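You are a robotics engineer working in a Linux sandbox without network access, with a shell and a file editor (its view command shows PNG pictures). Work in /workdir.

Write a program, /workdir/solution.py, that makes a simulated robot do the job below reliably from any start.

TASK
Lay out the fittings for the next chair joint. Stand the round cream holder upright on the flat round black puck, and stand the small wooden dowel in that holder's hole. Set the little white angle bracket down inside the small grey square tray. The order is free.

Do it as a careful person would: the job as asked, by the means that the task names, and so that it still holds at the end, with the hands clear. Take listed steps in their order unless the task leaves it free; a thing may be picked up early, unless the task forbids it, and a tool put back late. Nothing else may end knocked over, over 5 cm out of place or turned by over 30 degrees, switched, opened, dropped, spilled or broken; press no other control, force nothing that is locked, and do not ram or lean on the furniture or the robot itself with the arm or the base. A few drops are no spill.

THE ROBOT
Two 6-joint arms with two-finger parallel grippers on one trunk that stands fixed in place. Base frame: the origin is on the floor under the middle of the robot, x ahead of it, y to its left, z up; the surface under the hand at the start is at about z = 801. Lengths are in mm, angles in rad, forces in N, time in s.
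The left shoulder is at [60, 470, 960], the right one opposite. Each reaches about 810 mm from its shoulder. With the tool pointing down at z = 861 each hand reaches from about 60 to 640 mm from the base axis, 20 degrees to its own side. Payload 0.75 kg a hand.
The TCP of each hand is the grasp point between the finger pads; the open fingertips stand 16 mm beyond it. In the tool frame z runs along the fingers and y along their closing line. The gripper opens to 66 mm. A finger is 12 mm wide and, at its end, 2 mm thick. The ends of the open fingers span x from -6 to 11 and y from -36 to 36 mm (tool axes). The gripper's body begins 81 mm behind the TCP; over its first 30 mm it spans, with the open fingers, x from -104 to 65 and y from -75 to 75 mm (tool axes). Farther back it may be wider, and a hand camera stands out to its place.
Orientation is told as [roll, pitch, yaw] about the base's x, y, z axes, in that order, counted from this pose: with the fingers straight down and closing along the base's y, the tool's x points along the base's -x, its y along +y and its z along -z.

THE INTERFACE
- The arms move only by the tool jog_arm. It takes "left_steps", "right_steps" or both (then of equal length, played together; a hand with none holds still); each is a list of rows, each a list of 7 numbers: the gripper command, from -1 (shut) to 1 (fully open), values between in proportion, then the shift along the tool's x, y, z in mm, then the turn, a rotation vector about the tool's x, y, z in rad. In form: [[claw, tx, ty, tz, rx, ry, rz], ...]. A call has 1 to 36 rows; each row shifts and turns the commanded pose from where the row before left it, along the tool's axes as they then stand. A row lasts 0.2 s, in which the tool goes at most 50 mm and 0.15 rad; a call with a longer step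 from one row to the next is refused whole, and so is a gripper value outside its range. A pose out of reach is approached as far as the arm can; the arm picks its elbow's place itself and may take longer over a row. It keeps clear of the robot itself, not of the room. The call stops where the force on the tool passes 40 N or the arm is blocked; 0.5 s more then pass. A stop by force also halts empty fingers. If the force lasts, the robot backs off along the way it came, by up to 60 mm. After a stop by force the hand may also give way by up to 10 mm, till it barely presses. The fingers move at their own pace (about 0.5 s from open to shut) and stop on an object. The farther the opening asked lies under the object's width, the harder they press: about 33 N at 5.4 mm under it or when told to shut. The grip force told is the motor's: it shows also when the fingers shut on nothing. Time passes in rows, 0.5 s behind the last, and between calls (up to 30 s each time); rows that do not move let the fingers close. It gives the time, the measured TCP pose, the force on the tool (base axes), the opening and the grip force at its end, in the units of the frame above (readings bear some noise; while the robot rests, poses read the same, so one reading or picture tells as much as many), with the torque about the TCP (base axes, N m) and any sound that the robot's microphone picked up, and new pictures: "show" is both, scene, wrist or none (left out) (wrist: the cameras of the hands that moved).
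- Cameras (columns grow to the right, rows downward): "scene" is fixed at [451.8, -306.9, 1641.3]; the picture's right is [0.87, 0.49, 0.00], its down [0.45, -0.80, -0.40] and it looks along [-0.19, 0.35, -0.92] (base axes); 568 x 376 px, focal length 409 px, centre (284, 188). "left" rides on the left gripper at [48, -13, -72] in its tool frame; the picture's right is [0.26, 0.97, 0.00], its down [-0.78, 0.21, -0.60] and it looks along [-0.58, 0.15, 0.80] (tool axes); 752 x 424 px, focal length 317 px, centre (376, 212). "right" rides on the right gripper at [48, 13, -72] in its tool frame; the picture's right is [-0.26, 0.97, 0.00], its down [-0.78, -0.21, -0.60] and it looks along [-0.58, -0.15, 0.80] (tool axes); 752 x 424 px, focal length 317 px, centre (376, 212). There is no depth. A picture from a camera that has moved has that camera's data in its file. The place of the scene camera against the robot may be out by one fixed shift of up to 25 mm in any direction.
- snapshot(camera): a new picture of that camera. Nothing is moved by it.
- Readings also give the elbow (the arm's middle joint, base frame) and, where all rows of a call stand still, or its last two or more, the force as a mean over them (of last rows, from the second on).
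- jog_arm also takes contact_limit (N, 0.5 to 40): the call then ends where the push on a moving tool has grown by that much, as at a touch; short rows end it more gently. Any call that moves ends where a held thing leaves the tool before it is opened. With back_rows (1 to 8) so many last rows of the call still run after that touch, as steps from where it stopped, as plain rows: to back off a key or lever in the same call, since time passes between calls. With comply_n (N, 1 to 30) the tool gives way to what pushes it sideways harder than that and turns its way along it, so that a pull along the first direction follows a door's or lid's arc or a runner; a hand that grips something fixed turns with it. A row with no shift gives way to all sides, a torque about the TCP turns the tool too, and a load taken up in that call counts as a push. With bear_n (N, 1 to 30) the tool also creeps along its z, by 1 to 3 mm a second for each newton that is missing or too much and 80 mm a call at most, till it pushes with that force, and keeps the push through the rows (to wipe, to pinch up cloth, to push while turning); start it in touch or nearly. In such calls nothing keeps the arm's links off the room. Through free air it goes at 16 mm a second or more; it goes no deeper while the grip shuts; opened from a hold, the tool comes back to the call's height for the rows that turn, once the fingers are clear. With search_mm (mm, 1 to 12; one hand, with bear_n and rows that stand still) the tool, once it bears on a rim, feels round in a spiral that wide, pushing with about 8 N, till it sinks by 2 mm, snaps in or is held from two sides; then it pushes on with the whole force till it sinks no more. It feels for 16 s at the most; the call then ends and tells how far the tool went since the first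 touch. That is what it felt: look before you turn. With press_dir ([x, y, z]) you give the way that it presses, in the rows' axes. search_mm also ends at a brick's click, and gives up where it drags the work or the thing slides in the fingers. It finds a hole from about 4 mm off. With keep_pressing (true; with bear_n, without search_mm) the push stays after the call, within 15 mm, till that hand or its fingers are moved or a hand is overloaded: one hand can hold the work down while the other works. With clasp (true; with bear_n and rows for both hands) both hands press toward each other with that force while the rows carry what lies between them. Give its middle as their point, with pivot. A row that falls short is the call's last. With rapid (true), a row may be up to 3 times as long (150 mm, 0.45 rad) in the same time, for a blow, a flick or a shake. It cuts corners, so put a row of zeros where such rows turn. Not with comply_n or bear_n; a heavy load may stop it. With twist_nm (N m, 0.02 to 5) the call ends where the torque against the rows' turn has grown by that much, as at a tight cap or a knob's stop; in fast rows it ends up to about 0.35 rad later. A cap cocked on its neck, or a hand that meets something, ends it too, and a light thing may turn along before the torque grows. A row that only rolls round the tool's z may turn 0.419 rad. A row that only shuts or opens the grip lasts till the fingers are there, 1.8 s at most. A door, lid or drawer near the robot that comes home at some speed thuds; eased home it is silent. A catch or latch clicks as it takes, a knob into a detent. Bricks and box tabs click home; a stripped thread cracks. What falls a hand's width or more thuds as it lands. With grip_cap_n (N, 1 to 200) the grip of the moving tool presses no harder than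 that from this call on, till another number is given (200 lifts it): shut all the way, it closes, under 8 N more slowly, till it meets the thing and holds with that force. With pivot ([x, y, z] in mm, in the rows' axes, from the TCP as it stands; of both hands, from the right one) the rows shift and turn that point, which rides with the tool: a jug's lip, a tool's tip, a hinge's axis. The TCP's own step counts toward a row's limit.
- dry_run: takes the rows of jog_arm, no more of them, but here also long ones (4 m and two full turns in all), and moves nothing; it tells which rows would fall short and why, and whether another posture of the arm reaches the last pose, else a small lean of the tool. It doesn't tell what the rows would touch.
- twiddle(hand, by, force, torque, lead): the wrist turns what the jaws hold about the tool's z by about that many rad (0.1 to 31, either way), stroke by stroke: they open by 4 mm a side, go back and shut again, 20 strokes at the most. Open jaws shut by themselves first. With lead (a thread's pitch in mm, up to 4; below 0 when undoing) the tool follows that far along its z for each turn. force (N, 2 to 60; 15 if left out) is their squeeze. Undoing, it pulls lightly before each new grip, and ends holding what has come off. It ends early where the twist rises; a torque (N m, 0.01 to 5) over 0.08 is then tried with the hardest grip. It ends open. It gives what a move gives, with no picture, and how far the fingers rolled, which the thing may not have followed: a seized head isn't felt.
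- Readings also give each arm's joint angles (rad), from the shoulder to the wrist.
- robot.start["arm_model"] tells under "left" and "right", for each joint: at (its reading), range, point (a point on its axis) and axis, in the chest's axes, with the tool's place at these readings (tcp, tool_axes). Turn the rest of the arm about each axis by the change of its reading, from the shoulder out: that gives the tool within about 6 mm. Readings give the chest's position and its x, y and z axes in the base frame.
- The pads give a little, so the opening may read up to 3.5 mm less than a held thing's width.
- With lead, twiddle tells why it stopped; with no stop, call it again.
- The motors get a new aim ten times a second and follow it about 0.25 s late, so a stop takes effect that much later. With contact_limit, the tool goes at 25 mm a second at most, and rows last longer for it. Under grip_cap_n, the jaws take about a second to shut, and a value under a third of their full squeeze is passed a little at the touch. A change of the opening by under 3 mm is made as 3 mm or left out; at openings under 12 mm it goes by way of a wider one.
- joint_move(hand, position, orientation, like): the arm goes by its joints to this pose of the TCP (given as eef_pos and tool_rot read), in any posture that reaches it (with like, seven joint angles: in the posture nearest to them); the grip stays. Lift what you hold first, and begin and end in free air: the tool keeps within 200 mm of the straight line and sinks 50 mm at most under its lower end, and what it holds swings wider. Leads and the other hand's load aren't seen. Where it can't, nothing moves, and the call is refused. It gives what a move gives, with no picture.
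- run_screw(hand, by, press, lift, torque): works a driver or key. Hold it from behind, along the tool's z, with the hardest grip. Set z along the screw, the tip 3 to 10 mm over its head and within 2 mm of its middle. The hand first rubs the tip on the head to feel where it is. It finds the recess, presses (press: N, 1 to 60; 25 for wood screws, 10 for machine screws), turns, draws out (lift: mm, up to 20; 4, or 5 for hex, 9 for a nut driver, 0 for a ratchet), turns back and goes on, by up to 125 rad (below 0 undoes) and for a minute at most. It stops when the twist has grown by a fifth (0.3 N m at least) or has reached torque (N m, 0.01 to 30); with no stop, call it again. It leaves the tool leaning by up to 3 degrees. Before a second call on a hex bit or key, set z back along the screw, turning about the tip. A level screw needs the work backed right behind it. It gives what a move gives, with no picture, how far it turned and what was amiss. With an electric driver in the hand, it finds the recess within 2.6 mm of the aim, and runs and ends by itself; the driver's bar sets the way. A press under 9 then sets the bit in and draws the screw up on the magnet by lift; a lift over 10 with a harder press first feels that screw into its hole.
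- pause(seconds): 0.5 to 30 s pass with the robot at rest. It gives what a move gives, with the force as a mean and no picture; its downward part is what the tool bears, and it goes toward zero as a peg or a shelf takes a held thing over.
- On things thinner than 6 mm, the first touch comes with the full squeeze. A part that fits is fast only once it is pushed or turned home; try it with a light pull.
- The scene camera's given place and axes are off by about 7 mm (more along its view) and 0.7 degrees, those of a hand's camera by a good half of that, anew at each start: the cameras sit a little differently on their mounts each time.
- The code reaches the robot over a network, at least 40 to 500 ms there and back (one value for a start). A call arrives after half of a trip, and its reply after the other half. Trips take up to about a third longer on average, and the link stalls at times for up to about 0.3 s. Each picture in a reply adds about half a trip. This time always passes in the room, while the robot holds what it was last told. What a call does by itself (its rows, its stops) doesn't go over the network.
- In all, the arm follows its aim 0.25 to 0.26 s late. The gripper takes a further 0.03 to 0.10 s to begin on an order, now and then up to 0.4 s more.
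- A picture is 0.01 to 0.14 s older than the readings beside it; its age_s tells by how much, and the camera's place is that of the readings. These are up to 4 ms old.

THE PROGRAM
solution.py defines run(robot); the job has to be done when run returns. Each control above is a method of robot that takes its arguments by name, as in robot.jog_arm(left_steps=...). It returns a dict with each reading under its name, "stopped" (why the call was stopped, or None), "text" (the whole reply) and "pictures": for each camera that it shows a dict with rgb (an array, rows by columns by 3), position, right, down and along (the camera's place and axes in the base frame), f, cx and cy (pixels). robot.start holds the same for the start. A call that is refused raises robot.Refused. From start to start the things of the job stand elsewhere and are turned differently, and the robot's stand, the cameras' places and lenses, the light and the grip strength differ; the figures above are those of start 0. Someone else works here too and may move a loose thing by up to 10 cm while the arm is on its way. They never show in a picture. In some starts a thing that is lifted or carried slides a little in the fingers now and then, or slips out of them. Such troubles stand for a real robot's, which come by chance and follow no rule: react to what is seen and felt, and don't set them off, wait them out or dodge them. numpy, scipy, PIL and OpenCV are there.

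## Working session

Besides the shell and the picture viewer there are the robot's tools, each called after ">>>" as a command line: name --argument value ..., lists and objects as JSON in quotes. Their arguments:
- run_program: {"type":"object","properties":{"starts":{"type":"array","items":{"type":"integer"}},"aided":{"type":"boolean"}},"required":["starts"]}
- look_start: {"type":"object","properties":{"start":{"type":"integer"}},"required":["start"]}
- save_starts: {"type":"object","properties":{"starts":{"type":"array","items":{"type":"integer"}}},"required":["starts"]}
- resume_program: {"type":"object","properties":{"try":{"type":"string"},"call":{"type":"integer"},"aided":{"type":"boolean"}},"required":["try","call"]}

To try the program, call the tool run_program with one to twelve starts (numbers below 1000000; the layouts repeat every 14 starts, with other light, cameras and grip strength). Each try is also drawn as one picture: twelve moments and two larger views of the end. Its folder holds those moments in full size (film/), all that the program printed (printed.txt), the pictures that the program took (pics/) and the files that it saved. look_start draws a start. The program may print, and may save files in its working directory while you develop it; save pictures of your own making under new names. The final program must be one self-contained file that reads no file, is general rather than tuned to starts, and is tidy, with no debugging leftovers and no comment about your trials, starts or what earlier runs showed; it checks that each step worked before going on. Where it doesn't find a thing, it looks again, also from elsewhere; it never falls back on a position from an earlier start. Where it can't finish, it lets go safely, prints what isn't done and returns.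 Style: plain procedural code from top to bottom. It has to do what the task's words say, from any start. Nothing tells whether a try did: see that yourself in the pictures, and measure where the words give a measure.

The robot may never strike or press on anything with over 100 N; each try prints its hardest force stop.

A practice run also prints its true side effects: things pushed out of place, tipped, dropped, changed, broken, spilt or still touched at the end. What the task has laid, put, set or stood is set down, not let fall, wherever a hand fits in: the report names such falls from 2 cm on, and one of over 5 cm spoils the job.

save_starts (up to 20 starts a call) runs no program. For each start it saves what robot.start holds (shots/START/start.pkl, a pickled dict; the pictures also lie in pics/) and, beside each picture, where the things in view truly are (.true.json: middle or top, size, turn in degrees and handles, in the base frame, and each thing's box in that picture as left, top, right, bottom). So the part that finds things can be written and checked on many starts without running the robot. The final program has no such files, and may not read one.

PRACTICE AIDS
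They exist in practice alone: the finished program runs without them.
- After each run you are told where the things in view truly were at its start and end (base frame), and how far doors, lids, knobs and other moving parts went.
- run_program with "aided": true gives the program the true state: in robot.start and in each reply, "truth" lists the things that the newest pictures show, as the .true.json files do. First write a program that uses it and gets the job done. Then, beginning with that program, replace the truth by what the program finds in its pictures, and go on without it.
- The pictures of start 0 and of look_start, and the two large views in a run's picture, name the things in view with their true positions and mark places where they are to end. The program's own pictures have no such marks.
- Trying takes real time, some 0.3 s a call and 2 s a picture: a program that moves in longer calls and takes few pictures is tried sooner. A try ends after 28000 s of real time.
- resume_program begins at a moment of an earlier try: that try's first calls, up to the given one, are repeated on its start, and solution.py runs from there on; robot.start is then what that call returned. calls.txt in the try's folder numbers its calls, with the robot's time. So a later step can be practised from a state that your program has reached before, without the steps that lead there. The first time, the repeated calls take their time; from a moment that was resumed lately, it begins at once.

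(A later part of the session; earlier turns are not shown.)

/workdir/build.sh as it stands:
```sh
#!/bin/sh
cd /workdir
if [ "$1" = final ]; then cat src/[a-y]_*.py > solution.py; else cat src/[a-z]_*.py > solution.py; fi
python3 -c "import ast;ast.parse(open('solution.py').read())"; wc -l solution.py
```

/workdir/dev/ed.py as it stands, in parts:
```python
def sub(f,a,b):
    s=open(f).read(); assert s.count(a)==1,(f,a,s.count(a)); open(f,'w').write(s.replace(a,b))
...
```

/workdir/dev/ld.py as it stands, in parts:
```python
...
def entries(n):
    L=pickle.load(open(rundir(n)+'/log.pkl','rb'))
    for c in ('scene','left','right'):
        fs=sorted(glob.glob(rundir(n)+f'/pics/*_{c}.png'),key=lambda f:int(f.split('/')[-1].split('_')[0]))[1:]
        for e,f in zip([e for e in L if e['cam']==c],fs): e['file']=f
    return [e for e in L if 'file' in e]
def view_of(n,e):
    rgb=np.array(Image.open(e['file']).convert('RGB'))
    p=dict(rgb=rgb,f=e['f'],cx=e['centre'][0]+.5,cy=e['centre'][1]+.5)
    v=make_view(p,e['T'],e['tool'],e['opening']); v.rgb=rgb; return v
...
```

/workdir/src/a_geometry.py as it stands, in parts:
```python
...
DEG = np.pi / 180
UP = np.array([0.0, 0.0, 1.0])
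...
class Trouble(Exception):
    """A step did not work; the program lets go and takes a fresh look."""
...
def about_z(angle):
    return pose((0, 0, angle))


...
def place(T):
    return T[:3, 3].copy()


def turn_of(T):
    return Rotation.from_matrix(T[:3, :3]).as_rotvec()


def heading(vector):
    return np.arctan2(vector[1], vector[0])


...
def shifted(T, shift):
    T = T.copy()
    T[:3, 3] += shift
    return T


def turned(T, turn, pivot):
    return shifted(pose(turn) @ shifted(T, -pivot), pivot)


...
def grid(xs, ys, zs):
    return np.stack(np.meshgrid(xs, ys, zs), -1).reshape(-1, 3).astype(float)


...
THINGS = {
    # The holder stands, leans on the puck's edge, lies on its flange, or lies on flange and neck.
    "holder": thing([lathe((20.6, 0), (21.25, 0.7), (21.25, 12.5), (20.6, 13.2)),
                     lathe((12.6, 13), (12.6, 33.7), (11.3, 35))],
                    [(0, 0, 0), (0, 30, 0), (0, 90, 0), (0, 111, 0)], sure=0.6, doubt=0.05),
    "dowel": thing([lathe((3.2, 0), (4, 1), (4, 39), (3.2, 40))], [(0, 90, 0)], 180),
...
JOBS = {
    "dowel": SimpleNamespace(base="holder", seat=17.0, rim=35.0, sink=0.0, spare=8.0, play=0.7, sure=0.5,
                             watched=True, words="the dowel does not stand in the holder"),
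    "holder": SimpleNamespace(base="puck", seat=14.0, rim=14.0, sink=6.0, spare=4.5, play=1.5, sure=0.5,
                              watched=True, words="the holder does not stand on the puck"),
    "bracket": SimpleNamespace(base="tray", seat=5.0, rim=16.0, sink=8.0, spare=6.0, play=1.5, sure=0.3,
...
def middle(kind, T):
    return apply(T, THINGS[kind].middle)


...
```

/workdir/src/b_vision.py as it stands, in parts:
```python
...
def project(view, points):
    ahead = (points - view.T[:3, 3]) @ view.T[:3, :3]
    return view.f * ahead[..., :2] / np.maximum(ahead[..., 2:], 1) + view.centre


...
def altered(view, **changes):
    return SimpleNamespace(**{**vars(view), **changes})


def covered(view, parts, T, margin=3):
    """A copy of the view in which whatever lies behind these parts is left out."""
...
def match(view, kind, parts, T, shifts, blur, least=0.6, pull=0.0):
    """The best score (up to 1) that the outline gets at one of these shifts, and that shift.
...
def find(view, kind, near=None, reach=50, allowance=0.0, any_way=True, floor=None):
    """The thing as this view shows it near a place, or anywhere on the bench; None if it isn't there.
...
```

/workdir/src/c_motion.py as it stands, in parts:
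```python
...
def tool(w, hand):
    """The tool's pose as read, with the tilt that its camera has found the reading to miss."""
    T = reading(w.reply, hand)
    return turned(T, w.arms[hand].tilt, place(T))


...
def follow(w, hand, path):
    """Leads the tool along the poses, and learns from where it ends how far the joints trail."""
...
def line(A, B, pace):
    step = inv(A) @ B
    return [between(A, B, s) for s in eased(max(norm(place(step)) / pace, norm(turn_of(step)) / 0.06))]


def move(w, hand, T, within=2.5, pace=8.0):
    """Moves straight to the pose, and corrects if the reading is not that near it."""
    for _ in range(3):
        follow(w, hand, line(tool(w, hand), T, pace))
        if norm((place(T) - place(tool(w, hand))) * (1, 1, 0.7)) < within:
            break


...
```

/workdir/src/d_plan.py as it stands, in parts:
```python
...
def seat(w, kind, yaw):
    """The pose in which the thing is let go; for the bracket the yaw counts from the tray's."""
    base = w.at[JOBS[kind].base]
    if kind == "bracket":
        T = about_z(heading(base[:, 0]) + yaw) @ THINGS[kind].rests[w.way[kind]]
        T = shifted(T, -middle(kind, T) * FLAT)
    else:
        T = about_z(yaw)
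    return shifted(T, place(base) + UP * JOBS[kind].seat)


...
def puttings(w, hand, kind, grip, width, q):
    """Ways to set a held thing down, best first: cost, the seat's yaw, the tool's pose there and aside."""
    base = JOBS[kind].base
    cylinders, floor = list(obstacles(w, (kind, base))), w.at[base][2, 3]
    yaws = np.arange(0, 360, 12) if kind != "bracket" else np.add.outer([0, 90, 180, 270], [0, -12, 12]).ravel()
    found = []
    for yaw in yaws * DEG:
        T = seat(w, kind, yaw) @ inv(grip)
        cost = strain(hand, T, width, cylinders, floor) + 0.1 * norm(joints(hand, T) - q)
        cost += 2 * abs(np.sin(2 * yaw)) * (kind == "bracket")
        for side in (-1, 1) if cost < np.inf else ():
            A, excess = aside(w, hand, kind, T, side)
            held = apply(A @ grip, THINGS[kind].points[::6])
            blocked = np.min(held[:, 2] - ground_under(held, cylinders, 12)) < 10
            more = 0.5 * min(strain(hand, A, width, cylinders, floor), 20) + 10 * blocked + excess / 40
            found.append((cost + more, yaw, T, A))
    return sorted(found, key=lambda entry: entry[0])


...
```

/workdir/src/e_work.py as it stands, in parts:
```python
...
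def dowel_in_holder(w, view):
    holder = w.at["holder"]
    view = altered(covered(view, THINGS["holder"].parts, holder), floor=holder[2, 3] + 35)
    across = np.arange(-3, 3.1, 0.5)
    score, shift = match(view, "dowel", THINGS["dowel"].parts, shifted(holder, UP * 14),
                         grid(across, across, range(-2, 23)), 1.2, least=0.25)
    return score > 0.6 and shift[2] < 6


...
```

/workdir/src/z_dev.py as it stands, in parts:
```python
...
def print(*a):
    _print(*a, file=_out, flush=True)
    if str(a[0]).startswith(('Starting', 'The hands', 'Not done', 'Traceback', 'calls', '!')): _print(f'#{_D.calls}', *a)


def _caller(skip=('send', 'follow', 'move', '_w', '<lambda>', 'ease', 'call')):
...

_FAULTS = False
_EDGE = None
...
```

View /workdir/m.png

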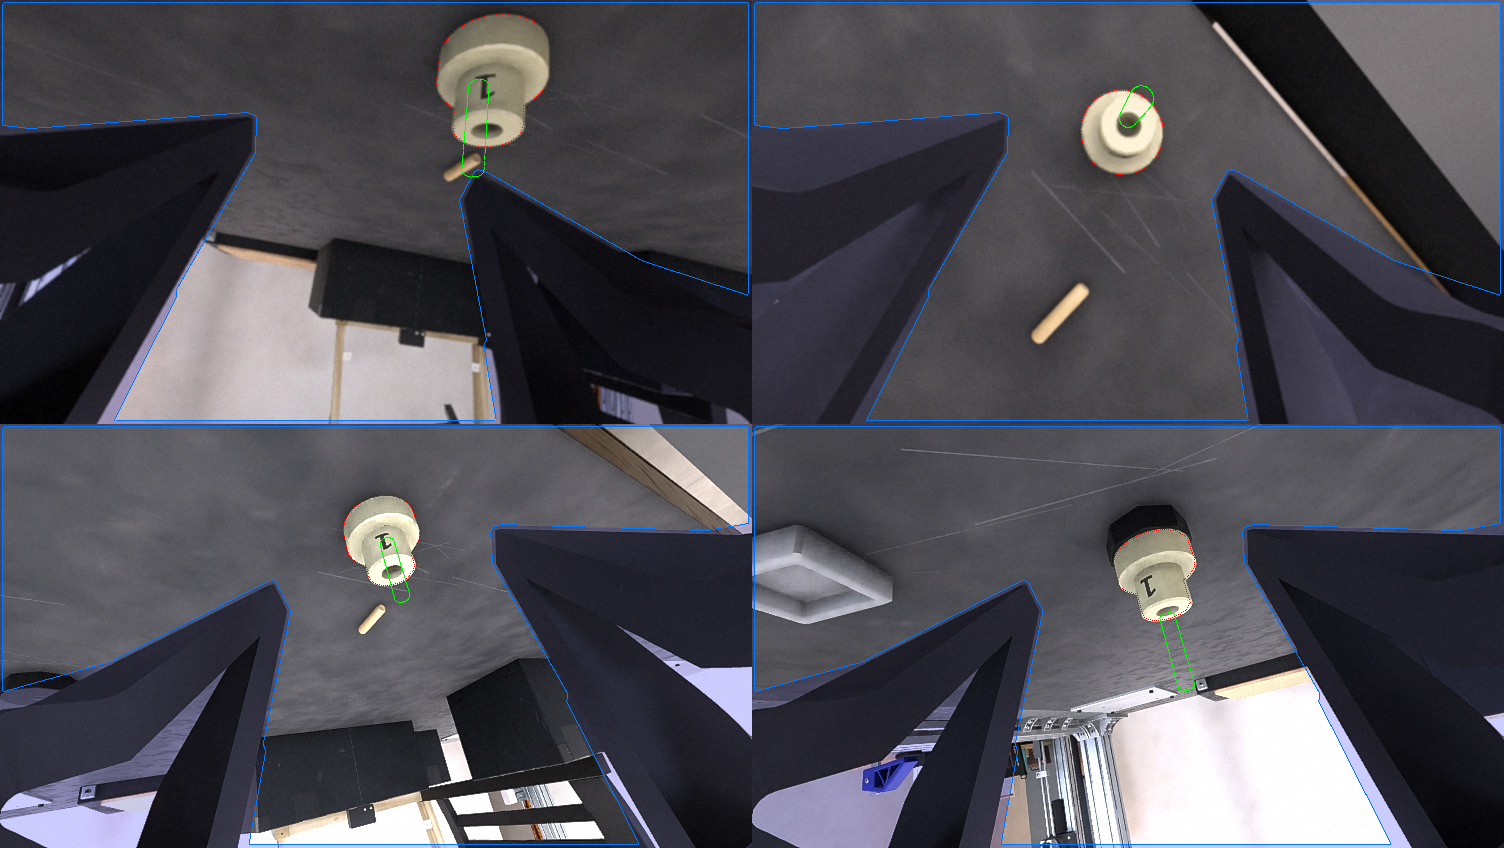

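```bash
cd /workdir; cat dev/ed.py; cat > dev/dih.py <<'E'
exec(open('/workdir/dev/ld.py').read())
import os
from multiprocessing import Pool
def one(d):
    out=[]
    n=os.path.basename(d)
    try: E=entries(n)
    except Exception as x: return out
    for e in E:
        if e['cam']=='scene' or not e['who'].startswith('inspect<review') or 'holder' not in e['at']: continue
        v=view_of(n,e)
        lens=place(v.T); c=middle('holder',e['at']['holder'])
        u=project(v,c)
        if abs(u[0]-376)>170 or not 40<u[1]<200 or norm(c-lens)>330: continue
        f=find(v,'holder',c,30,any_way=False)
        if not f: continue
        H=turned(f.T,-f.tilt,place(e['tool'])); v.T=turned(v.T,-f.tilt,place(e['tool']))
        vv = altered(covered(v, THINGS["holder"].parts, H), floor=H[2, 3] + 35)
        across = np.arange(-3, 3.1, 0.5)
        score, shift = match(vv, "dowel", THINGS["dowel"].parts, shifted(H, UP * 14), grid(across, across, range(-2, 23)), 1.2, least=0.25)
        t=e['truth'].get('dowel')
        out.append((n,e['call'],round(float(score),2),shift,t and t['centre'][2], 'dowel' in e['at'], round(norm((middle('dowel',e['at']['dowel'])-c)[:2])) if 'dowel' in e['at'] else None))
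    return out
if __name__=='__main__':
    ds=sorted(glob.glob('/workdir/runs/03[4-7]_*'))
    with Pool(4) as p: R=sum(p.map(one,ds),[])
    for r in sorted(R,key=lambda r:r[2]): print(*r)
E
nproc; timeout 560 python dev/dih.py
```

```text
def sub(f,a,b):
    s=open(f).read(); assert s.count(a)==1,(f,a,s.count(a)); open(f,'w').write(s.replace(a,b))
def cut(f,a,b,new):
    s=open(f).read(); i=s.index(a); j=s.index(b,i) if b else len(s); open(f,'w').write(s[:i]+new+s[j:])
a,b,c,d,e,z=('/workdir/src/'+n for n in 'a_geometry.py b_vision.py c_motion.py d_plan.py e_work.py z_dev.py'.split())
2
035_start115 12 0.02 [ 2.5  0.  13. ] 805.0 True 148
036_start209 8 0.02 [ 3.  3. -1.] 805.0 True 235
035_start118 12 0.03 [ 3.  0. 15.] 805.0 True 215
036_start202 8 0.03 [-2.5  1.  -1. ] 805.0 True 211
036_start208 9 0.03 [ 1.5 -2.   0. ] 805.0 True 145
037_start213 8 0.03 [-3.  3. 20.] 805.0 True 93
037_start218 8 0.03 [ 0.5  3.  19. ] 805.0 True 139
037_start221 8 0.03 [ 2.5  0.  20. ] 805.0 True 138
037_start222 8 0.03 [ 1.5 -3.   6. ] 805.0 True 144
037_start223 8 0.03 [-2.  -2.5 18. ] 805.0 True 233
036_start204 9 0.04 [-2.5 -0.5  6. ] 805.0 True 137
036_start210 13 0.04 [ 1.5  2.  15. ] 805.0 True 136
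037_start219 9 0.04 [-0.5 -1.5  2. ] 805.0 True 74
036_start206 8 0.05 [-3. -3.  6.] 805.0 True 117
036_start207 9 0.05 [3. 3. 6.] 805.0 True 140
037_start214 8 0.05 [ 1. -3. 11.] 805.0 True 85
036_start201 8 0.06 [ 1.5 -3.  10. ] 805.0 True 96
037_start216 8 0.06 [ 0.  1. -1.] 805.0 True 212
037_start220 13 0.07 [-2.5 -0.5 19. ] 805.0 True 117
037_start215 9 0.08 [ 0.5  3.  21. ] 805.0 True 94
036_start205 9 0.09 [ 3.   2.5 22. ] 805.0 True 76
036_start200 8 0.1 [ 1.5 -3.  21. ] 805.0 True 86
036_start203 9 0.1 [ 1.5 -1.  22. ] 805.0 True 71
036_start211 21 0.11 [-2.5  2.5  7. ] 805.0 True 137
037_start212 8 0.11 [-2.5 -3.   0. ] 805.0 True 181
037_start217 8 0.13 [ 3.  -1.5 20. ] 805.0 True 70
036_start208 92 0.99 [-2.5 -1.5  1. ] 835.0 False None
036_start208 171 0.99 [-0.5 -1.  -1. ] 849.0 False None
036_start208 235 0.99 [-1.5 -1.5  0. ] 849.0 False None
037_start214 86 0.99 [-3.  -0.5  0. ] 835.0 False None
037_start214 217 0.99 [ 1.5  1.  -1. ] 849.0 False None
037_start215 96 0.99 [-1.5  0.5 -1. ] 835.0 True 527
037_start215 168 0.99 [-3.   0.5  0. ] 849.0 True 667
037_start215 231 0.99 [-1.  -0.5 -1. ] 849.0 True 667
037_start216 102 0.99 [-2.  0. -1.] 835.0 True 520
037_start221 92 0.99 [ 1.   0.5 -1. ] 835.0 False None
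035_start115 97 1.0 [ 1.  -1.5  0. ] 835.0 True 232
035_start115 165 1.0 [-0.5  0.  -1. ] 849.0 True 516
035_start115 229 1.0 [ 3.  0. -2.] 849.0 True 516
035_start118 91 1.0 [ 2.5  0.5 -2. ] 835.0 True 460
035_start118 160 1.0 [ 0.5  0.5 -1. ] 849.0 True 492
035_start118 216 1.0 [-1.   0.5  0. ] 849.0 True 492
036_start200 88 1.0 [-0.5  0.5  0. ] 835.0 True 534
036_start200 155 1.0 [-1.   0.5  0. ] 849.0 True 564
036_start200 177 1.0 [ 0.  -0.5  0. ] 849.0 True 563
036_start200 242 1.0 [-1.   0.5  0. ] 849.0 True 563
036_start201 97 1.0 [ 1.   0.5 -2. ] 835.0 True 496
036_start201 166 1.0 [-1.  0.  0.] 849.0 True 642
036_start201 229 1.0 [ 1.  0. -1.] 849.0 True 642
036_start202 102 1.0 [ 3.   0.5 -2. ] 835.0 True 358
036_start202 176 1.0 [ 0.  0. -1.] 849.0 True 464
036_start202 239 1.0 [-3.   0.5 -1. ] 849.0 True 464
036_start203 109 1.0 [-0.5 -0.5 -1. ] 835.0 True 623
036_start203 148 1.0 [ 0.   0.5 -2. ] 835.0 True 624
036_start203 214 1.0 [ 2.  -0.5 -1. ] 849.0 True 560
036_start203 236 1.0 [-2.5  0.   0. ] 849.0 True 563
036_start203 305 1.0 [-2.5  0.   0. ] 849.0 True 529
036_start204 90 1.0 [ 0.  -0.5 -2. ] 835.0 True 523
036_start204 159 1.0 [ 3. -1. -1.] 849.0 True 556
036_start204 218 1.0 [-1.5 -1.   0. ] 849.0 True 556
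036_start205 93 1.0 [ 0.5  0.5 -2. ] 835.0 False None
036_start205 170 1.0 [-2.  1.  0.] 849.0 False None
036_start205 254 1.0 [-2.  1.  0.] 849.0 False None
036_start206 102 1.0 [-3.  0.  1.] 835.0 True 271
036_start206 181 1.0 [ 2.  -0.5 -1. ] 849.0 True 491
036_start206 247 1.0 [ 1.5  0.  -1. ] 849.0 True 491
036_start207 98 1.0 [ 2.5  0.5 -1. ] 835.0 True 453
036_start207 170 1.0 [ 1.  -0.5 -1. ] 849.0 True 498
036_start207 234 1.0 [-3.   0.5  0. ] 849.0 True 498
036_start209 101 1.0 [ 1.5  0.  -1. ] 835.0 True 475
036_start209 170 1.0 [ 2.  -0.5 -1. ] 849.0 True 601
036_start209 194 1.0 [ 1.5  0.  -1. ] 849.0 True 593
036_start209 261 1.0 [ 2.  -0.5 -1. ] 849.0 True 596
036_start210 101 1.0 [-1.5  1.  -1. ] 835.0 False None
036_start210 173 1.0 [-2.   0.5  0. ] 849.0 False None
036_start210 234 1.0 [ 2.5 -0.5 -1. ] 849.0 False None
036_start211 138 1.0 [-0.5 -1.   0. ] 835.0 False None
036_start211 144 1.0 [-3.   0.5  0. ] 835.0 False None
036_start211 216 1.0 [-1.   0.5 -1. ] 849.0 False None
036_start211 287 1.0 [ 1.   0.5 -1. ] 849.0 False None
037_start212 105 1.0 [ 2.  0. -1.] 835.0 False None
037_start212 174 1.0 [ 2.5 -0.5 -1. ] 849.0 False None
037_start212 243 1.0 [ 1.  0. -1.] 849.0 False None
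037_start213 96 1.0 [-1.5  0.5 -1. ] 835.0 False None
037_start213 172 1.0 [ 0.  0. -1.] 849.0 False None
037_start213 236 1.0 [ 3.   0.5 -2. ] 849.0 False None
037_start214 151 1.0 [ 2.  1. -1.] 849.0 False None
037_start216 171 1.0 [ 3. -1. -2.] 849.0 True 550
037_start216 227 1.0 [-2.  0. -1.] 849.0 True 542
037_start217 84 1.0 [-0.5  0.  -1. ] 835.0 True 368
037_start217 157 1.0 [-1.5  0.5  0. ] 849.0 True 492
037_start217 219 1.0 [-2.  1.  0.] 849.0 True 492
037_start218 92 1.0 [ 1.5 -1.  -1. ] 835.0 False None
037_start218 153 1.0 [-2.  0.  0.] 849.0 False None
037_start218 211 1.0 [-1.   0.5  0. ] 849.0 False None
037_start219 88 1.0 [-1.5 -0.5  0. ] 835.0 False None
037_start219 166 1.0 [ 0.  -0.5 -1. ] 849.0 False None
037_start219 233 1.0 [-2.5  0.  -1. ] 849.0 False None
037_start220 99 1.0 [-1.5  0.5  0. ] 835.0 True 349
037_start220 173 1.0 [-2.5  0.   1. ] 849.0 True 534
037_start220 238 1.0 [ 0.5 -1.5 -1. ] 849.0 True 534
037_start221 166 1.0 [-1.5 -0.5  0. ] 849.0 False None
037_start221 186 1.0 [-2.5  0.   0. ] 849.0 False None
037_start221 254 1.0 [-2.  -0.5  0. ] 849.0 False None
037_start222 132 1.0 [ 0.5  0.  -1. ] 835.0 True 454
037_start222 209 1.0 [-1.   0.5 -1. ] 849.0 False None
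037_start222 269 1.0 [ 1.  0. -1.] 849.0 False None
037_start223 99 1.0 [ 1.5  0.5 -1. ] 835.0 False None
037_start223 174 1.0 [ 2.   1.5 -1. ] 849.0 False None
037_start223 234 1.0 [ 1.5  1.5 -1. ] 849.0 False None
```

```bash
cd /workdir; python - <<'E'
exec(open('dev/ed.py').read())
sub(d,'''    """The pose in which the thing is let go; for the bracket the yaw counts from the tray's."""
    base = w.at[JOBS[kind].base]
    if kind == "bracket":
        T = about_z(heading(base[:, 0]) + yaw) @ THINGS[kind].rests[w.way[kind]]
''','''    """The pose in which the thing is let go; the bracket is kept about square with the tray's nearest side."""
    base = w.at[JOBS[kind].base]
    if kind == "bracket":
        askew = (yaw - heading(base[:, 0]) + 45 * DEG) % (90 * DEG) - 45 * DEG
        T = about_z(yaw - askew + np.clip(askew, -12 * DEG, 12 * DEG)) @ THINGS[kind].rests[w.way[kind]]
''')
sub(d,'''    yaws = np.arange(0, 360, 12) if kind != "bracket" else np.add.outer([0, 90, 180, 270], [0, -12, 12]).ravel()
    found = []
    for yaw in yaws * DEG:
        T = seat(w, kind, yaw) @ inv(grip)
''','''    turns = np.arange(0, 360, 12) if kind != "bracket" else np.add.outer([0, 90, 180, 270], [0, -12, 12]).ravel()
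    found = []
    for turn in turns * DEG:
        yaw = heading(w.at[base][:, 0]) + turn
        T = seat(w, kind, yaw) @ inv(grip)
''')
sub(d,'''2 * abs(np.sin(2 * yaw))''','''2 * abs(np.sin(2 * turn))''')
sub(c,'''        follow(w, hand, line(tool(w, hand), T, pace))
        if norm((place(T)''','''        follow(w, hand, line(tool(w, hand), T, pace))
        if norm(turn_of(inv(T) @ tool(w, hand))) > 20 * DEG:
            raise Trouble(f"the {hand} hand doesn't turn as it should")
        if norm((place(T)''')
sub(e,'return score > 0.6 and shift[2] < 6','return score > 0.8 and shift[2] < 6')
sub(z,'''_FAULTS = False''','''_move = move
def move(w, hand, T, *a, **k):
    before = norm(turn_of(inv(T) @ tool(w, hand))) / DEG
    _move(w, hand, T, *a, **k)
    print(f"   MOVE turn {before:.1f} left {norm(turn_of(inv(T) @ tool(w, hand))) / DEG:.1f} miss {norm(place(T) - place(tool(w, hand))):.1f}", _caller())


_FAULTS = False''')
E
./build.sh; awk 'length>120' src/[a-y]_*.py; grep -n "def line" -A4 src/c_motion.py
```

```text
1489 solution.py
124:def line(A, B, pace):
125-    step = inv(A) @ B
126-    return [between(A, B, s) for s in eased(max(norm(place(step)) / pace, norm(turn_of(step)) / 0.06))]
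127-
128-
```

>>> run_program --starts '[308,306,322,336,320,323,312,313,314,315,316,317]' --aided true

```text
start 308: the program ran to its end; ended at 443 s after 229 calls; force stops 0; side effects: none; picture: runs/039_start308/film.png
truly, at the start (base frame, mm): dowel holder 1 middle [322.0, 64.0, 819.0], turned -50.0 degrees; locating puck middle [520.0, -93.0, 808.0], turned -9.0 degrees; wooden dowel middle [380.0, 150.0, 805.0], turned -90.0 degrees; hole of dowel holder 1 top [322.0, 64.0, 815.0], turned -50.0 degrees; seat bracket middle [362.0, -256.0, 812.0], turned -108.0 degrees; bracket nest top [441.0, -238.0, 806.0], turned -15.0 degrees; bracket tray middle [441.0, -238.0, 809.0], turned -15.0 degrees
truly, at the end (base frame, mm): dowel holder 1 middle [521.0, -93.0, 833.0], turned -53.0 degrees; locating puck middle [520.0, -93.0, 808.0], turned -9.0 degrees; wooden dowel middle [521.0, -93.0, 849.0], turned -26.0 degrees; hole of dowel holder 1 top [521.0, -93.0, 829.0], turned -53.0 degrees; seat bracket middle [442.0, -240.0, 817.0], turned -106.0 degrees; bracket nest top [442.0, -238.0, 806.0], turned -14.0 degrees
#229 calls 229 cpu 64

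start 306: the program ran to its end; ended at 508 s after 263 calls; force stops 0; side effects: none; picture: runs/039_start306/film.png
truly, at the start (base frame, mm): dowel holder 1 middle [330.0, 94.0, 819.0], turned -9.0 degrees; locating puck middle [621.0, -35.0, 808.0], turned -7.0 degrees; wooden dowel middle [430.0, 200.0, 805.0], turned -90.0 degrees; hole of dowel holder 1 top [330.0, 94.0, 815.0], turned -9.0 degrees; seat bracket middle [357.0, -174.0, 812.0], turned -90.0 degrees; bracket nest top [399.0, -48.0, 806.0], turned -5.0 degrees; bracket tray middle [399.0, -48.0, 809.0], turned -5.0 degrees
truly, at the end (base frame, mm): dowel holder 1 middle [622.0, -33.0, 833.0], turned -73.0 degrees; locating puck middle [621.0, -35.0, 808.0], turned -6.0 degrees; wooden dowel middle [622.0, -33.0, 849.0], turned -78.0 degrees; hole of dowel holder 1 top [622.0, -33.0, 829.0], turned -73.0 degrees; seat bracket middle [400.0, -48.0, 817.0], turned -5.0 degrees; bracket nest top [398.0, -48.0, 806.0], turned -6.0 degrees
#263 calls 263 cpu 69

start 322: the program ran to its end; ended at 450 s after 227 calls; force stops 0; side effects: none; picture: runs/039_start322/film.png
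truly, at the start (base frame, mm): dowel holder 1 middle [322.0, 64.0, 819.0], turned -50.0 degrees; locating puck middle [520.0, -93.0, 808.0], turned -9.0 degrees; wooden dowel middle [380.0, 150.0, 805.0], turned -90.0 degrees; hole of dowel holder 1 top [322.0, 64.0, 815.0], turned -50.0 degrees; seat bracket middle [362.0, -256.0, 812.0], turned -108.0 degrees; bracket nest top [441.0, -238.0, 806.0], turned -15.0 degrees; bracket tray middle [441.0, -238.0, 809.0], turned -15.0 degrees
truly, at the end (base frame, mm): dowel holder 1 middle [522.0, -92.0, 833.0], turned -58.0 degrees; locating puck middle [520.0, -93.0, 808.0], turned -9.0 degrees; wooden dowel middle [521.0, -92.0, 849.0], turned 12.0 degrees; hole of dowel holder 1 top [522.0, -92.0, 829.0], turned -58.0 degrees; seat bracket middle [441.0, -240.0, 817.0], turned -104.0 degrees; bracket nest top [441.0, -238.0, 806.0], turned -14.0 degrees
#227 calls 227 cpu 63

start 336: the program ran to its end; ended at 517 s after 251 calls; force stops 0; side effects: none; picture: runs/039_start336/film.png
truly, at the start (base frame, mm): dowel holder 1 middle [322.0, 64.0, 819.0], turned -50.0 degrees; locating puck middle [520.0, -93.0, 808.0], turned -9.0 degrees; wooden dowel middle [380.0, 150.0, 805.0], turned -90.0 degrees; hole of dowel holder 1 top [322.0, 64.0, 815.0], turned -50.0 degrees; seat bracket middle [362.0, -256.0, 812.0], turned -108.0 degrees; bracket nest top [441.0, -238.0, 806.0], turned -15.0 degrees; bracket tray middle [441.0, -238.0, 809.0], turned -15.0 degrees
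truly, at the end (base frame, mm): dowel holder 1 middle [521.0, -93.0, 833.0], turned -65.0 degrees; locating puck middle [520.0, -93.0, 808.0], turned -9.0 degrees; wooden dowel middle [521.0, -92.0, 849.0], turned -41.0 degrees; hole of dowel holder 1 top [521.0, -93.0, 829.0], turned -65.0 degrees; seat bracket middle [442.0, -239.0, 817.0], turned -105.0 degrees; bracket nest top [442.0, -238.0, 806.0], turned -14.0 degrees
#170 Starting afresh: the bracket has moved.
#251 calls 251 cpu 69

start 320: the program ran to its end; ended at 453 s after 259 calls; force stops 0; side effects: none; picture: runs/039_start320/film.png
truly, at the start (base frame, mm): dowel holder 1 middle [330.0, 94.0, 819.0], turned -9.0 degrees; locating puck middle [621.0, -35.0, 808.0], turned -7.0 degrees; wooden dowel middle [430.0, 200.0, 805.0], turned -90.0 degrees; hole of dowel holder 1 top [330.0, 94.0, 815.0], turned -9.0 degrees; seat bracket middle [357.0, -174.0, 812.0], turned -90.0 degrees; bracket nest top [399.0, -48.0, 806.0], turned -5.0 degrees; bracket tray middle [399.0, -48.0, 809.0], turned -5.0 degrees
truly, at the end (base frame, mm): dowel holder 1 middle [623.0, -35.0, 833.0], turned -68.0 degrees; locating puck middle [621.0, -35.0, 808.0], turned -6.0 degrees; wooden dowel middle [624.0, -36.0, 849.0], turned -68.0 degrees; hole of dowel holder 1 top [623.0, -35.0, 829.0], turned -68.0 degrees; seat bracket middle [400.0, -47.0, 817.0], turned -5.0 degrees; bracket nest top [399.0, -48.0, 806.0], turned -5.0 degrees
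#259 calls 259 cpu 64

start 323: the program ran to its end; ended at 450 s after 245 calls; force stops 0; side effects: none; picture: runs/039_start323/film.png
truly, at the start (base frame, mm): dowel holder 1 middle [400.0, 77.0, 819.0], turned -159.0 degrees; locating puck middle [584.0, 7.0, 808.0], turned 131.0 degrees; wooden dowel middle [380.0, 150.0, 805.0], turned -90.0 degrees; hole of dowel holder 1 top [400.0, 77.0, 815.0], turned -159.0 degrees; seat bracket middle [235.0, -171.0, 812.0], turned -83.0 degrees; bracket nest top [396.0, -74.0, 806.0], turned 20.0 degrees; bracket tray middle [396.0, -74.0, 809.0], turned 20.0 degrees
truly, at the end (base frame, mm): dowel holder 1 middle [587.0, 6.0, 833.0], turned 146.0 degrees; locating puck middle [585.0, 7.0, 808.0], turned 131.0 degrees; wooden dowel middle [587.0, 6.0, 849.0], turned 12.0 degrees; hole of dowel holder 1 top [587.0, 6.0, 829.0], turned 146.0 degrees; seat bracket middle [395.0, -77.0, 817.0], turned -72.0 degrees; bracket nest top [396.0, -75.0, 806.0], turned 20.0 degrees; bracket tray middle [396.0, -75.0, 809.0], turned 20.0 degrees
#245 calls 245 cpu 61

start 312: the program ran to its end; ended at 538 s after 254 calls; force stops 0; side effects: none; picture: runs/039_start312/film.png
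truly, at the start (base frame, mm): dowel holder 1 middle [390.0, 73.0, 819.0], turned 82.0 degrees; locating puck middle [586.0, 1.0, 808.0], turned -32.0 degrees; wooden dowel middle [430.0, 150.0, 805.0], turned -90.0 degrees; hole of dowel holder 1 top [390.0, 73.0, 815.0], turned 82.0 degrees; seat bracket middle [504.0, -198.0, 812.0], turned -146.0 degrees; bracket nest top [439.0, -18.0, 806.0], turned -62.0 degrees; bracket tray middle [439.0, -18.0, 809.0], turned -62.0 degrees
truly, at the end (base frame, mm): dowel holder 1 middle [585.0, -1.0, 833.0], turned 18.0 degrees; locating puck middle [586.0, 1.0, 808.0], turned -32.0 degrees; wooden dowel middle [586.0, -1.0, 849.0], turned 5.0 degrees; hole of dowel holder 1 top [585.0, -1.0, 829.0], turned 18.0 degrees; seat bracket middle [441.0, -17.0, 817.0], turned -61.0 degrees; bracket nest top [439.0, -17.0, 806.0], turned -62.0 degrees
#254 calls 254 cpu 61

start 313: the program ran to its end; ended at 474 s after 236 calls; force stops 0; side effects: none; picture: runs/039_start313/film.png
truly, at the start (base frame, mm): dowel holder 1 middle [364.0, 55.0, 819.0], turned 27.0 degrees; locating puck middle [613.0, 81.0, 808.0], turned -166.0 degrees; wooden dowel middle [380.0, 150.0, 805.0], turned -90.0 degrees; hole of dowel holder 1 top [364.0, 55.0, 815.0], turned 27.0 degrees; seat bracket middle [339.0, -168.0, 812.0], turned -24.0 degrees; bracket nest top [400.0, -55.0, 806.0], turned -23.0 degrees; bracket tray middle [400.0, -55.0, 809.0], turned -23.0 degrees
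truly, at the end (base frame, mm): dowel holder 1 middle [613.0, 80.0, 833.0], turned -2.0 degrees; locating puck middle [613.0, 81.0, 808.0], turned -167.0 degrees; wooden dowel middle [614.0, 80.0, 849.0], turned 77.0 degrees; hole of dowel holder 1 top [613.0, 80.0, 829.0], turned -2.0 degrees; seat bracket middle [403.0, -54.0, 817.0], turned -23.0 degrees; bracket nest top [401.0, -55.0, 806.0], turned -22.0 degrees
#236 calls 236 cpu 64

start 314: the program ran to its end; ended at 437 s after 256 calls; force stops 0; side effects: none; picture: runs/039_start314/film.png
truly, at the start (base frame, mm): dowel holder 1 middle [415.0, -61.0, 819.0], turned 33.0 degrees; locating puck middle [514.0, -29.0, 808.0], turned 17.0 degrees; wooden dowel middle [380.0, 150.0, 805.0], turned -90.0 degrees; hole of dowel holder 1 top [415.0, -61.0, 815.0], turned 33.0 degrees; seat bracket middle [340.0, -90.0, 812.0], turned -76.0 degrees; bracket nest top [444.0, -199.0, 806.0], turned 156.0 degrees; bracket tray middle [444.0, -199.0, 809.0], turned 156.0 degrees
truly, at the end (base frame, mm): dowel holder 1 middle [514.0, -29.0, 833.0], turned 39.0 degrees; locating puck middle [513.0, -28.0, 808.0], turned 18.0 degrees; wooden dowel middle [514.0, -28.0, 849.0], turned 11.0 degrees; hole of dowel holder 1 top [514.0, -29.0, 829.0], turned 39.0 degrees; seat bracket middle [444.0, -200.0, 817.0], turned -114.0 degrees; bracket nest top [444.0, -199.0, 806.0], turned 156.0 degrees
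#256 calls 256 cpu 62

start 315: the program ran to its end; ended at 490 s after 245 calls; force stops 0; side effects: none; picture: runs/039_start315/film.png
truly, at the start (base frame, mm): dowel holder 1 middle [445.0, 120.0, 819.0], turned 10.0 degrees; locating puck middle [519.0, 22.0, 808.0], turned 103.0 degrees; wooden dowel middle [380.0, 150.0, 805.0], turned -90.0 degrees; hole of dowel holder 1 top [445.0, 120.0, 815.0], turned 10.0 degrees; seat bracket middle [357.0, -186.0, 812.0], turned -108.0 degrees; bracket nest top [417.0, -141.0, 806.0], turned 126.0 degrees; bracket tray middle [417.0, -141.0, 809.0], turned 126.0 degrees
truly, at the end (base frame, mm): dowel holder 1 middle [519.0, 20.0, 833.0], turned -67.0 degrees; locating puck middle [519.0, 22.0, 808.0], turned 103.0 degrees; wooden dowel middle [519.0, 20.0, 849.0], turned 44.0 degrees; hole of dowel holder 1 top [519.0, 20.0, 829.0], turned -67.0 degrees; seat bracket middle [416.0, -142.0, 817.0], turned -144.0 degrees; bracket nest top [417.0, -142.0, 806.0], turned 126.0 degrees; bracket tray middle [417.0, -142.0, 809.0], turned 126.0 degrees
#245 calls 245 cpu 60

start 316: the program ran to its end; ended at 483 s after 250 calls; force stops 0; side effects: none; picture: runs/039_start316/film.png
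truly, at the start (base frame, mm): dowel holder 1 middle [421.0, 15.0, 819.0], turned -4.0 degrees; locating puck middle [588.0, -57.0, 808.0], turned 24.0 degrees; wooden dowel middle [380.0, 150.0, 805.0], turned -90.0 degrees; hole of dowel holder 1 top [421.0, 15.0, 815.0], turned -4.0 degrees; seat bracket middle [347.0, -75.0, 812.0], turned -44.0 degrees; bracket nest top [439.0, -231.0, 806.0], turned 140.0 degrees; bracket tray middle [439.0, -231.0, 809.0], turned 140.0 degrees
truly, at the end (base frame, mm): dowel holder 1 middle [588.0, -57.0, 833.0], turned 12.0 degrees; locating puck middle [588.0, -58.0, 808.0], turned 24.0 degrees; wooden dowel middle [589.0, -56.0, 849.0], turned 21.0 degrees; hole of dowel holder 1 top [588.0, -57.0, 829.0], turned 12.0 degrees; seat bracket middle [439.0, -231.0, 817.0], turned -129.0 degrees; bracket nest top [439.0, -231.0, 806.0], turned 140.0 degrees; bracket tray middle [439.0, -231.0, 809.0], turned 140.0 degrees
#167 Starting afresh: the bracket has moved.
#250 calls 250 cpu 72

start 317: the program ran to its end; ended at 494 s after 251 calls; force stops 0; side effects: none; picture: runs/039_start317/film.png
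truly, at the start (base frame, mm): dowel holder 1 middle [354.0, 109.0, 819.0], turned 70.0 degrees; locating puck middle [555.0, 0.0, 808.0], turned 73.0 degrees; wooden dowel middle [430.0, 100.0, 805.0], turned -90.0 degrees; hole of dowel holder 1 top [354.0, 109.0, 815.0], turned 70.0 degrees; seat bracket middle [361.0, -187.0, 812.0], turned -39.0 degrees; bracket nest top [492.0, -124.0, 806.0], turned 94.0 degrees; bracket tray middle [492.0, -124.0, 809.0], turned 94.0 degrees
truly, at the end (base frame, mm): dowel holder 1 middle [557.0, -2.0, 833.0], turned 41.0 degrees; locating puck middle [555.0, -1.0, 808.0], turned 73.0 degrees; wooden dowel middle [558.0, -2.0, 849.0], turned 44.0 degrees; hole of dowel holder 1 top [557.0, -2.0, 829.0], turned 41.0 degrees; seat bracket middle [492.0, -124.0, 817.0], turned -86.0 degrees; bracket nest top [491.0, -125.0, 806.0], turned 94.0 degrees
#251 calls 251 cpu 69
```

```bash
cd /workdir; echo "largest commanded turns"; grep -H MOVE runs/039_*/dev.txt | sort -k4 -g -r | head -12; echo "largest leftover turn"; grep -H MOVE runs/039_*/dev.txt | sort -k6 -g -r | head -6; echo "largest miss"; grep -H MOVE runs/039_*/dev.txt | sort -k8 -g -r | head -8; for s in 336 316; do echo == $s; grep -v "^   #\|MOVE" runs/039_start$s/dev.txt | grep -B9 -A12 "Starting afresh" | grep -i "bracket" | cut -c1-200; done; for d in runs/039_*; do echo $d $(grep -c "watch<put" $d/dev.txt); done
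```

```text
largest commanded turns
runs/039_start316/dev.txt:   MOVE turn 12.8 left 0.1 miss 1.0 pick<do_one
runs/039_start322/dev.txt:   MOVE turn 10.9 left 0.5 miss 1.5 pick<do_one
runs/039_start315/dev.txt:   MOVE turn 10.8 left 0.2 miss 0.6 pick<do_one
runs/039_start320/dev.txt:   MOVE turn 9.7 left 0.7 miss 1.5 pick<do_one
runs/039_start312/dev.txt:   MOVE turn 9.2 left 0.2 miss 0.6 pick<do_one
runs/039_start306/dev.txt:   MOVE turn 9.0 left 0.6 miss 1.8 pick<do_one
runs/039_start336/dev.txt:   MOVE turn 8.6 left 0.5 miss 2.0 pick<do_one
runs/039_start306/dev.txt:   MOVE turn 8.5 left 0.5 miss 1.6 pick<do_one
runs/039_start317/dev.txt:   MOVE turn 7.8 left 0.2 miss 1.0 pick<do_one
runs/039_start317/dev.txt:   MOVE turn 7.7 left 0.3 miss 0.8 pick<do_one
runs/039_start317/dev.txt:   MOVE turn 6.8 left 0.5 miss 2.5 pick<do_one
runs/039_start313/dev.txt:   MOVE turn 6.8 left 0.3 miss 1.3 pick<do_one
largest leftover turn
runs/039_start312/dev.txt:   MOVE turn 0.0 left 1.4 miss 5.4 travel<inspect<do_one
runs/039_start306/dev.txt:   MOVE turn 0.0 left 1.4 miss 7.9 travel<approach<pick
runs/039_start336/dev.txt:   MOVE turn 0.0 left 1.3 miss 8.2 travel<inspect<review
runs/039_start323/dev.txt:   MOVE turn 0.0 left 1.3 miss 6.8 travel<approach<pick
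runs/039_start317/dev.txt:   MOVE turn 0.0 left 1.3 miss 10.1 release<put<do_one
runs/039_start316/dev.txt:   MOVE turn 0.0 left 1.2 miss 7.9 travel<inspect<do_one
largest miss
runs/039_start317/dev.txt:   MOVE turn 0.0 left 1.3 miss 10.1 release<put<do_one
runs/039_start320/dev.txt:   MOVE turn 0.0 left 0.9 miss 9.0 travel<approach<pick
runs/039_start323/dev.txt:   MOVE turn 0.0 left 1.0 miss 8.6 release<put<do_one
runs/039_start336/dev.txt:   MOVE turn 0.0 left 1.3 miss 8.2 travel<inspect<review
runs/039_start316/dev.txt:   MOVE turn 0.0 left 1.2 miss 7.9 travel<inspect<do_one
runs/039_start306/dev.txt:   MOVE turn 0.0 left 1.4 miss 7.9 travel<approach<pick
runs/039_start316/dev.txt:   MOVE turn 0.0 left 1.1 miss 7.7 travel<approach<pick
runs/039_start323/dev.txt:   MOVE turn 0.0 left 1.1 miss 7.6 travel<park<approach
== 336
< review = ['bracket']
> pick bracket
  find #167 right bracket 1.5s 0.98 way 0 [ 372.5 -265.6  816.5] tilt [-1.4  1.2  0. ] true [ 362. -256.  812.] err [10.5 -9.6  4.5] spot<approach<pick
  fit #170 bracket -0.02 | [0. 0. 0.][0. 0. 0.] refine<pick<do_one
       bracket [ 374.5 -263.3  817.3] true [ 437. -308.  812.] err [-62.5  44.7   5.3]
Starting afresh: the bracket has moved.
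  find #176 scene bracket 0.6s 0.99 way 0 [ 438.4 -315.6  812. ] tilt [-0.  0. -0.] true [ 437. -308.  812.] err [ 1.4 -7.6 -0. ] survey<review
== 316
< review = ['bracket']
> pick bracket
  find #164 right bracket 1.3s 0.95 way 0 [349.4 -74.8 808.6] tilt [-3.   2.3  0. ] true [347. -75. 812.] err [ 2.4  0.2 -3.4] spot<approach<pick
  fit #167 bracket 0.00 | [0. 0. 0.][0. 0. 0.] refine<pick<do_one
       bracket [353.4 -69.5 811.8] true [413. -90. 812.] err [-59.6  20.5  -0.2]
Starting afresh: the bracket has moved.
  find #173 scene bracket 1.3s 0.99 way 0 [410.5 -86.2 812. ] tilt [-0. -0.  0.] true [413. -90. 812.] err [-2.5  3.8 -0. ] survey<review
runs/039_start306 6
runs/039_start308 6
runs/039_start312 6
runs/039_start313 6
runs/039_start314 7
runs/039_start315 6
runs/039_start316 6
runs/039_start317 5
runs/039_start320 7
runs/039_start322 6
runs/039_start323 6
runs/039_start336 6
```

```bash
cd /workdir; for s in 303 306 311; do ls runs/038_start$s/pics | grep png | tr '\n' ' '; echo; done
```

```text
000_left.png 000_right.png 000_scene.png 007_scene.png 011_left.png 018_left.png 023_left.png 027_left.png 051_left.png 056_right.png 058_right.png 061_left.png 061_right.png 063_left.png 063_right.png 103_scene.png 107_left.png 114_right.png 123_left.png 126_left.png 130_left.png 145_left.png 150_right.png 152_right.png 157_left.png 157_right.png 181_scene.png 186_left.png 195_right.png 198_right.png 202_right.png 209_scene.png 212_left.png 220_right.png 223_right.png 227_right.png 230_right.png 233_right.png 251_right.png 253_right.png 279_scene.png 282_left.png 291_right.png 
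000_left.png 000_right.png 000_scene.png 007_scene.png 011_left.png 018_left.png 022_left.png 026_left.png 049_left.png 053_right.png 055_right.png 058_left.png 058_right.png 060_left.png 060_right.png 118_scene.png 122_left.png 130_right.png 137_right.png 143_right.png 147_right.png 151_right.png 168_right.png 172_left.png 174_left.png 176_left.png 176_right.png 179_left.png 179_right.png 208_scene.png 212_right.png 216_right.png 219_right.png 223_right.png 226_right.png 232_scene.png 235_right.png 242_right.png 245_right.png 248_right.png 252_right.png 255_right.png 273_right.png 275_right.png 277_right.png 301_scene.png 304_right.png 310_right.png 
000_left.png 000_right.png 000_scene.png 007_scene.png 011_left.png 017_left.png 021_left.png 025_left.png 048_left.png 052_right.png 054_right.png 057_left.png 057_right.png 059_left.png 059_right.png 120_scene.png 124_left.png 131_right.png 138_right.png 142_right.png 146_right.png 166_right.png 169_left.png 172_left.png 175_left.png 175_right.png 178_left.png 178_right.png 207_scene.png 210_right.png 216_right.png 219_right.png 223_right.png 226_right.png 232_scene.png 236_right.png 242_right.png 245_right.png 248_right.png 253_right.png 256_right.png 276_right.png 278_right.png 280_right.png 306_scene.png 309_right.png 315_right.png 
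```

```bash
cd /workdir && ./build.sh final && awk 'length>120' solution.py; python -m py_compile solution.py && cp solution.py keep/v4.py; grep -n "truth\|open(\|imwrite\|DEV\|pickle" solution.py; diff keep/v3.py solution.py
```

```text
1269 solution.py
561a562,563
>         if norm(turn_of(inv(T) @ tool(w, hand))) > 20 * DEG:
>             raise Trouble(f"the {hand} hand doesn't turn as it should")
759c761
<     """The pose in which the thing is let go; for the bracket the yaw counts from the tray's."""
---
>     """The pose in which the thing is let go; the bracket is kept about square with the tray's nearest side."""
762c764,765
<         T = about_z(heading(base[:, 0]) + yaw) @ THINGS[kind].rests[w.way[kind]]
---
>         askew = (yaw - heading(base[:, 0]) + 45 * DEG) % (90 * DEG) - 45 * DEG
>         T = about_z(yaw - askew + np.clip(askew, -12 * DEG, 12 * DEG)) @ THINGS[kind].rests[w.way[kind]]
786c789
<     yaws = np.arange(0, 360, 12) if kind != "bracket" else np.add.outer([0, 90, 180, 270], [0, -12, 12]).ravel()
---
>     turns = np.arange(0, 360, 12) if kind != "bracket" else np.add.outer([0, 90, 180, 270], [0, -12, 12]).ravel()
788c791,792
<     for yaw in yaws * DEG:
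---
>     for turn in turns * DEG:
>         yaw = heading(w.at[base][:, 0]) + turn
791c795
<         cost += 2 * abs(np.sin(2 * yaw)) * (kind == "bracket")
---
>         cost += 2 * abs(np.sin(2 * turn)) * (kind == "bracket")
1008c1012
<     return score > 0.6 and shift[2] < 6
---
>     return score > 0.8 and shift[2] < 6
```

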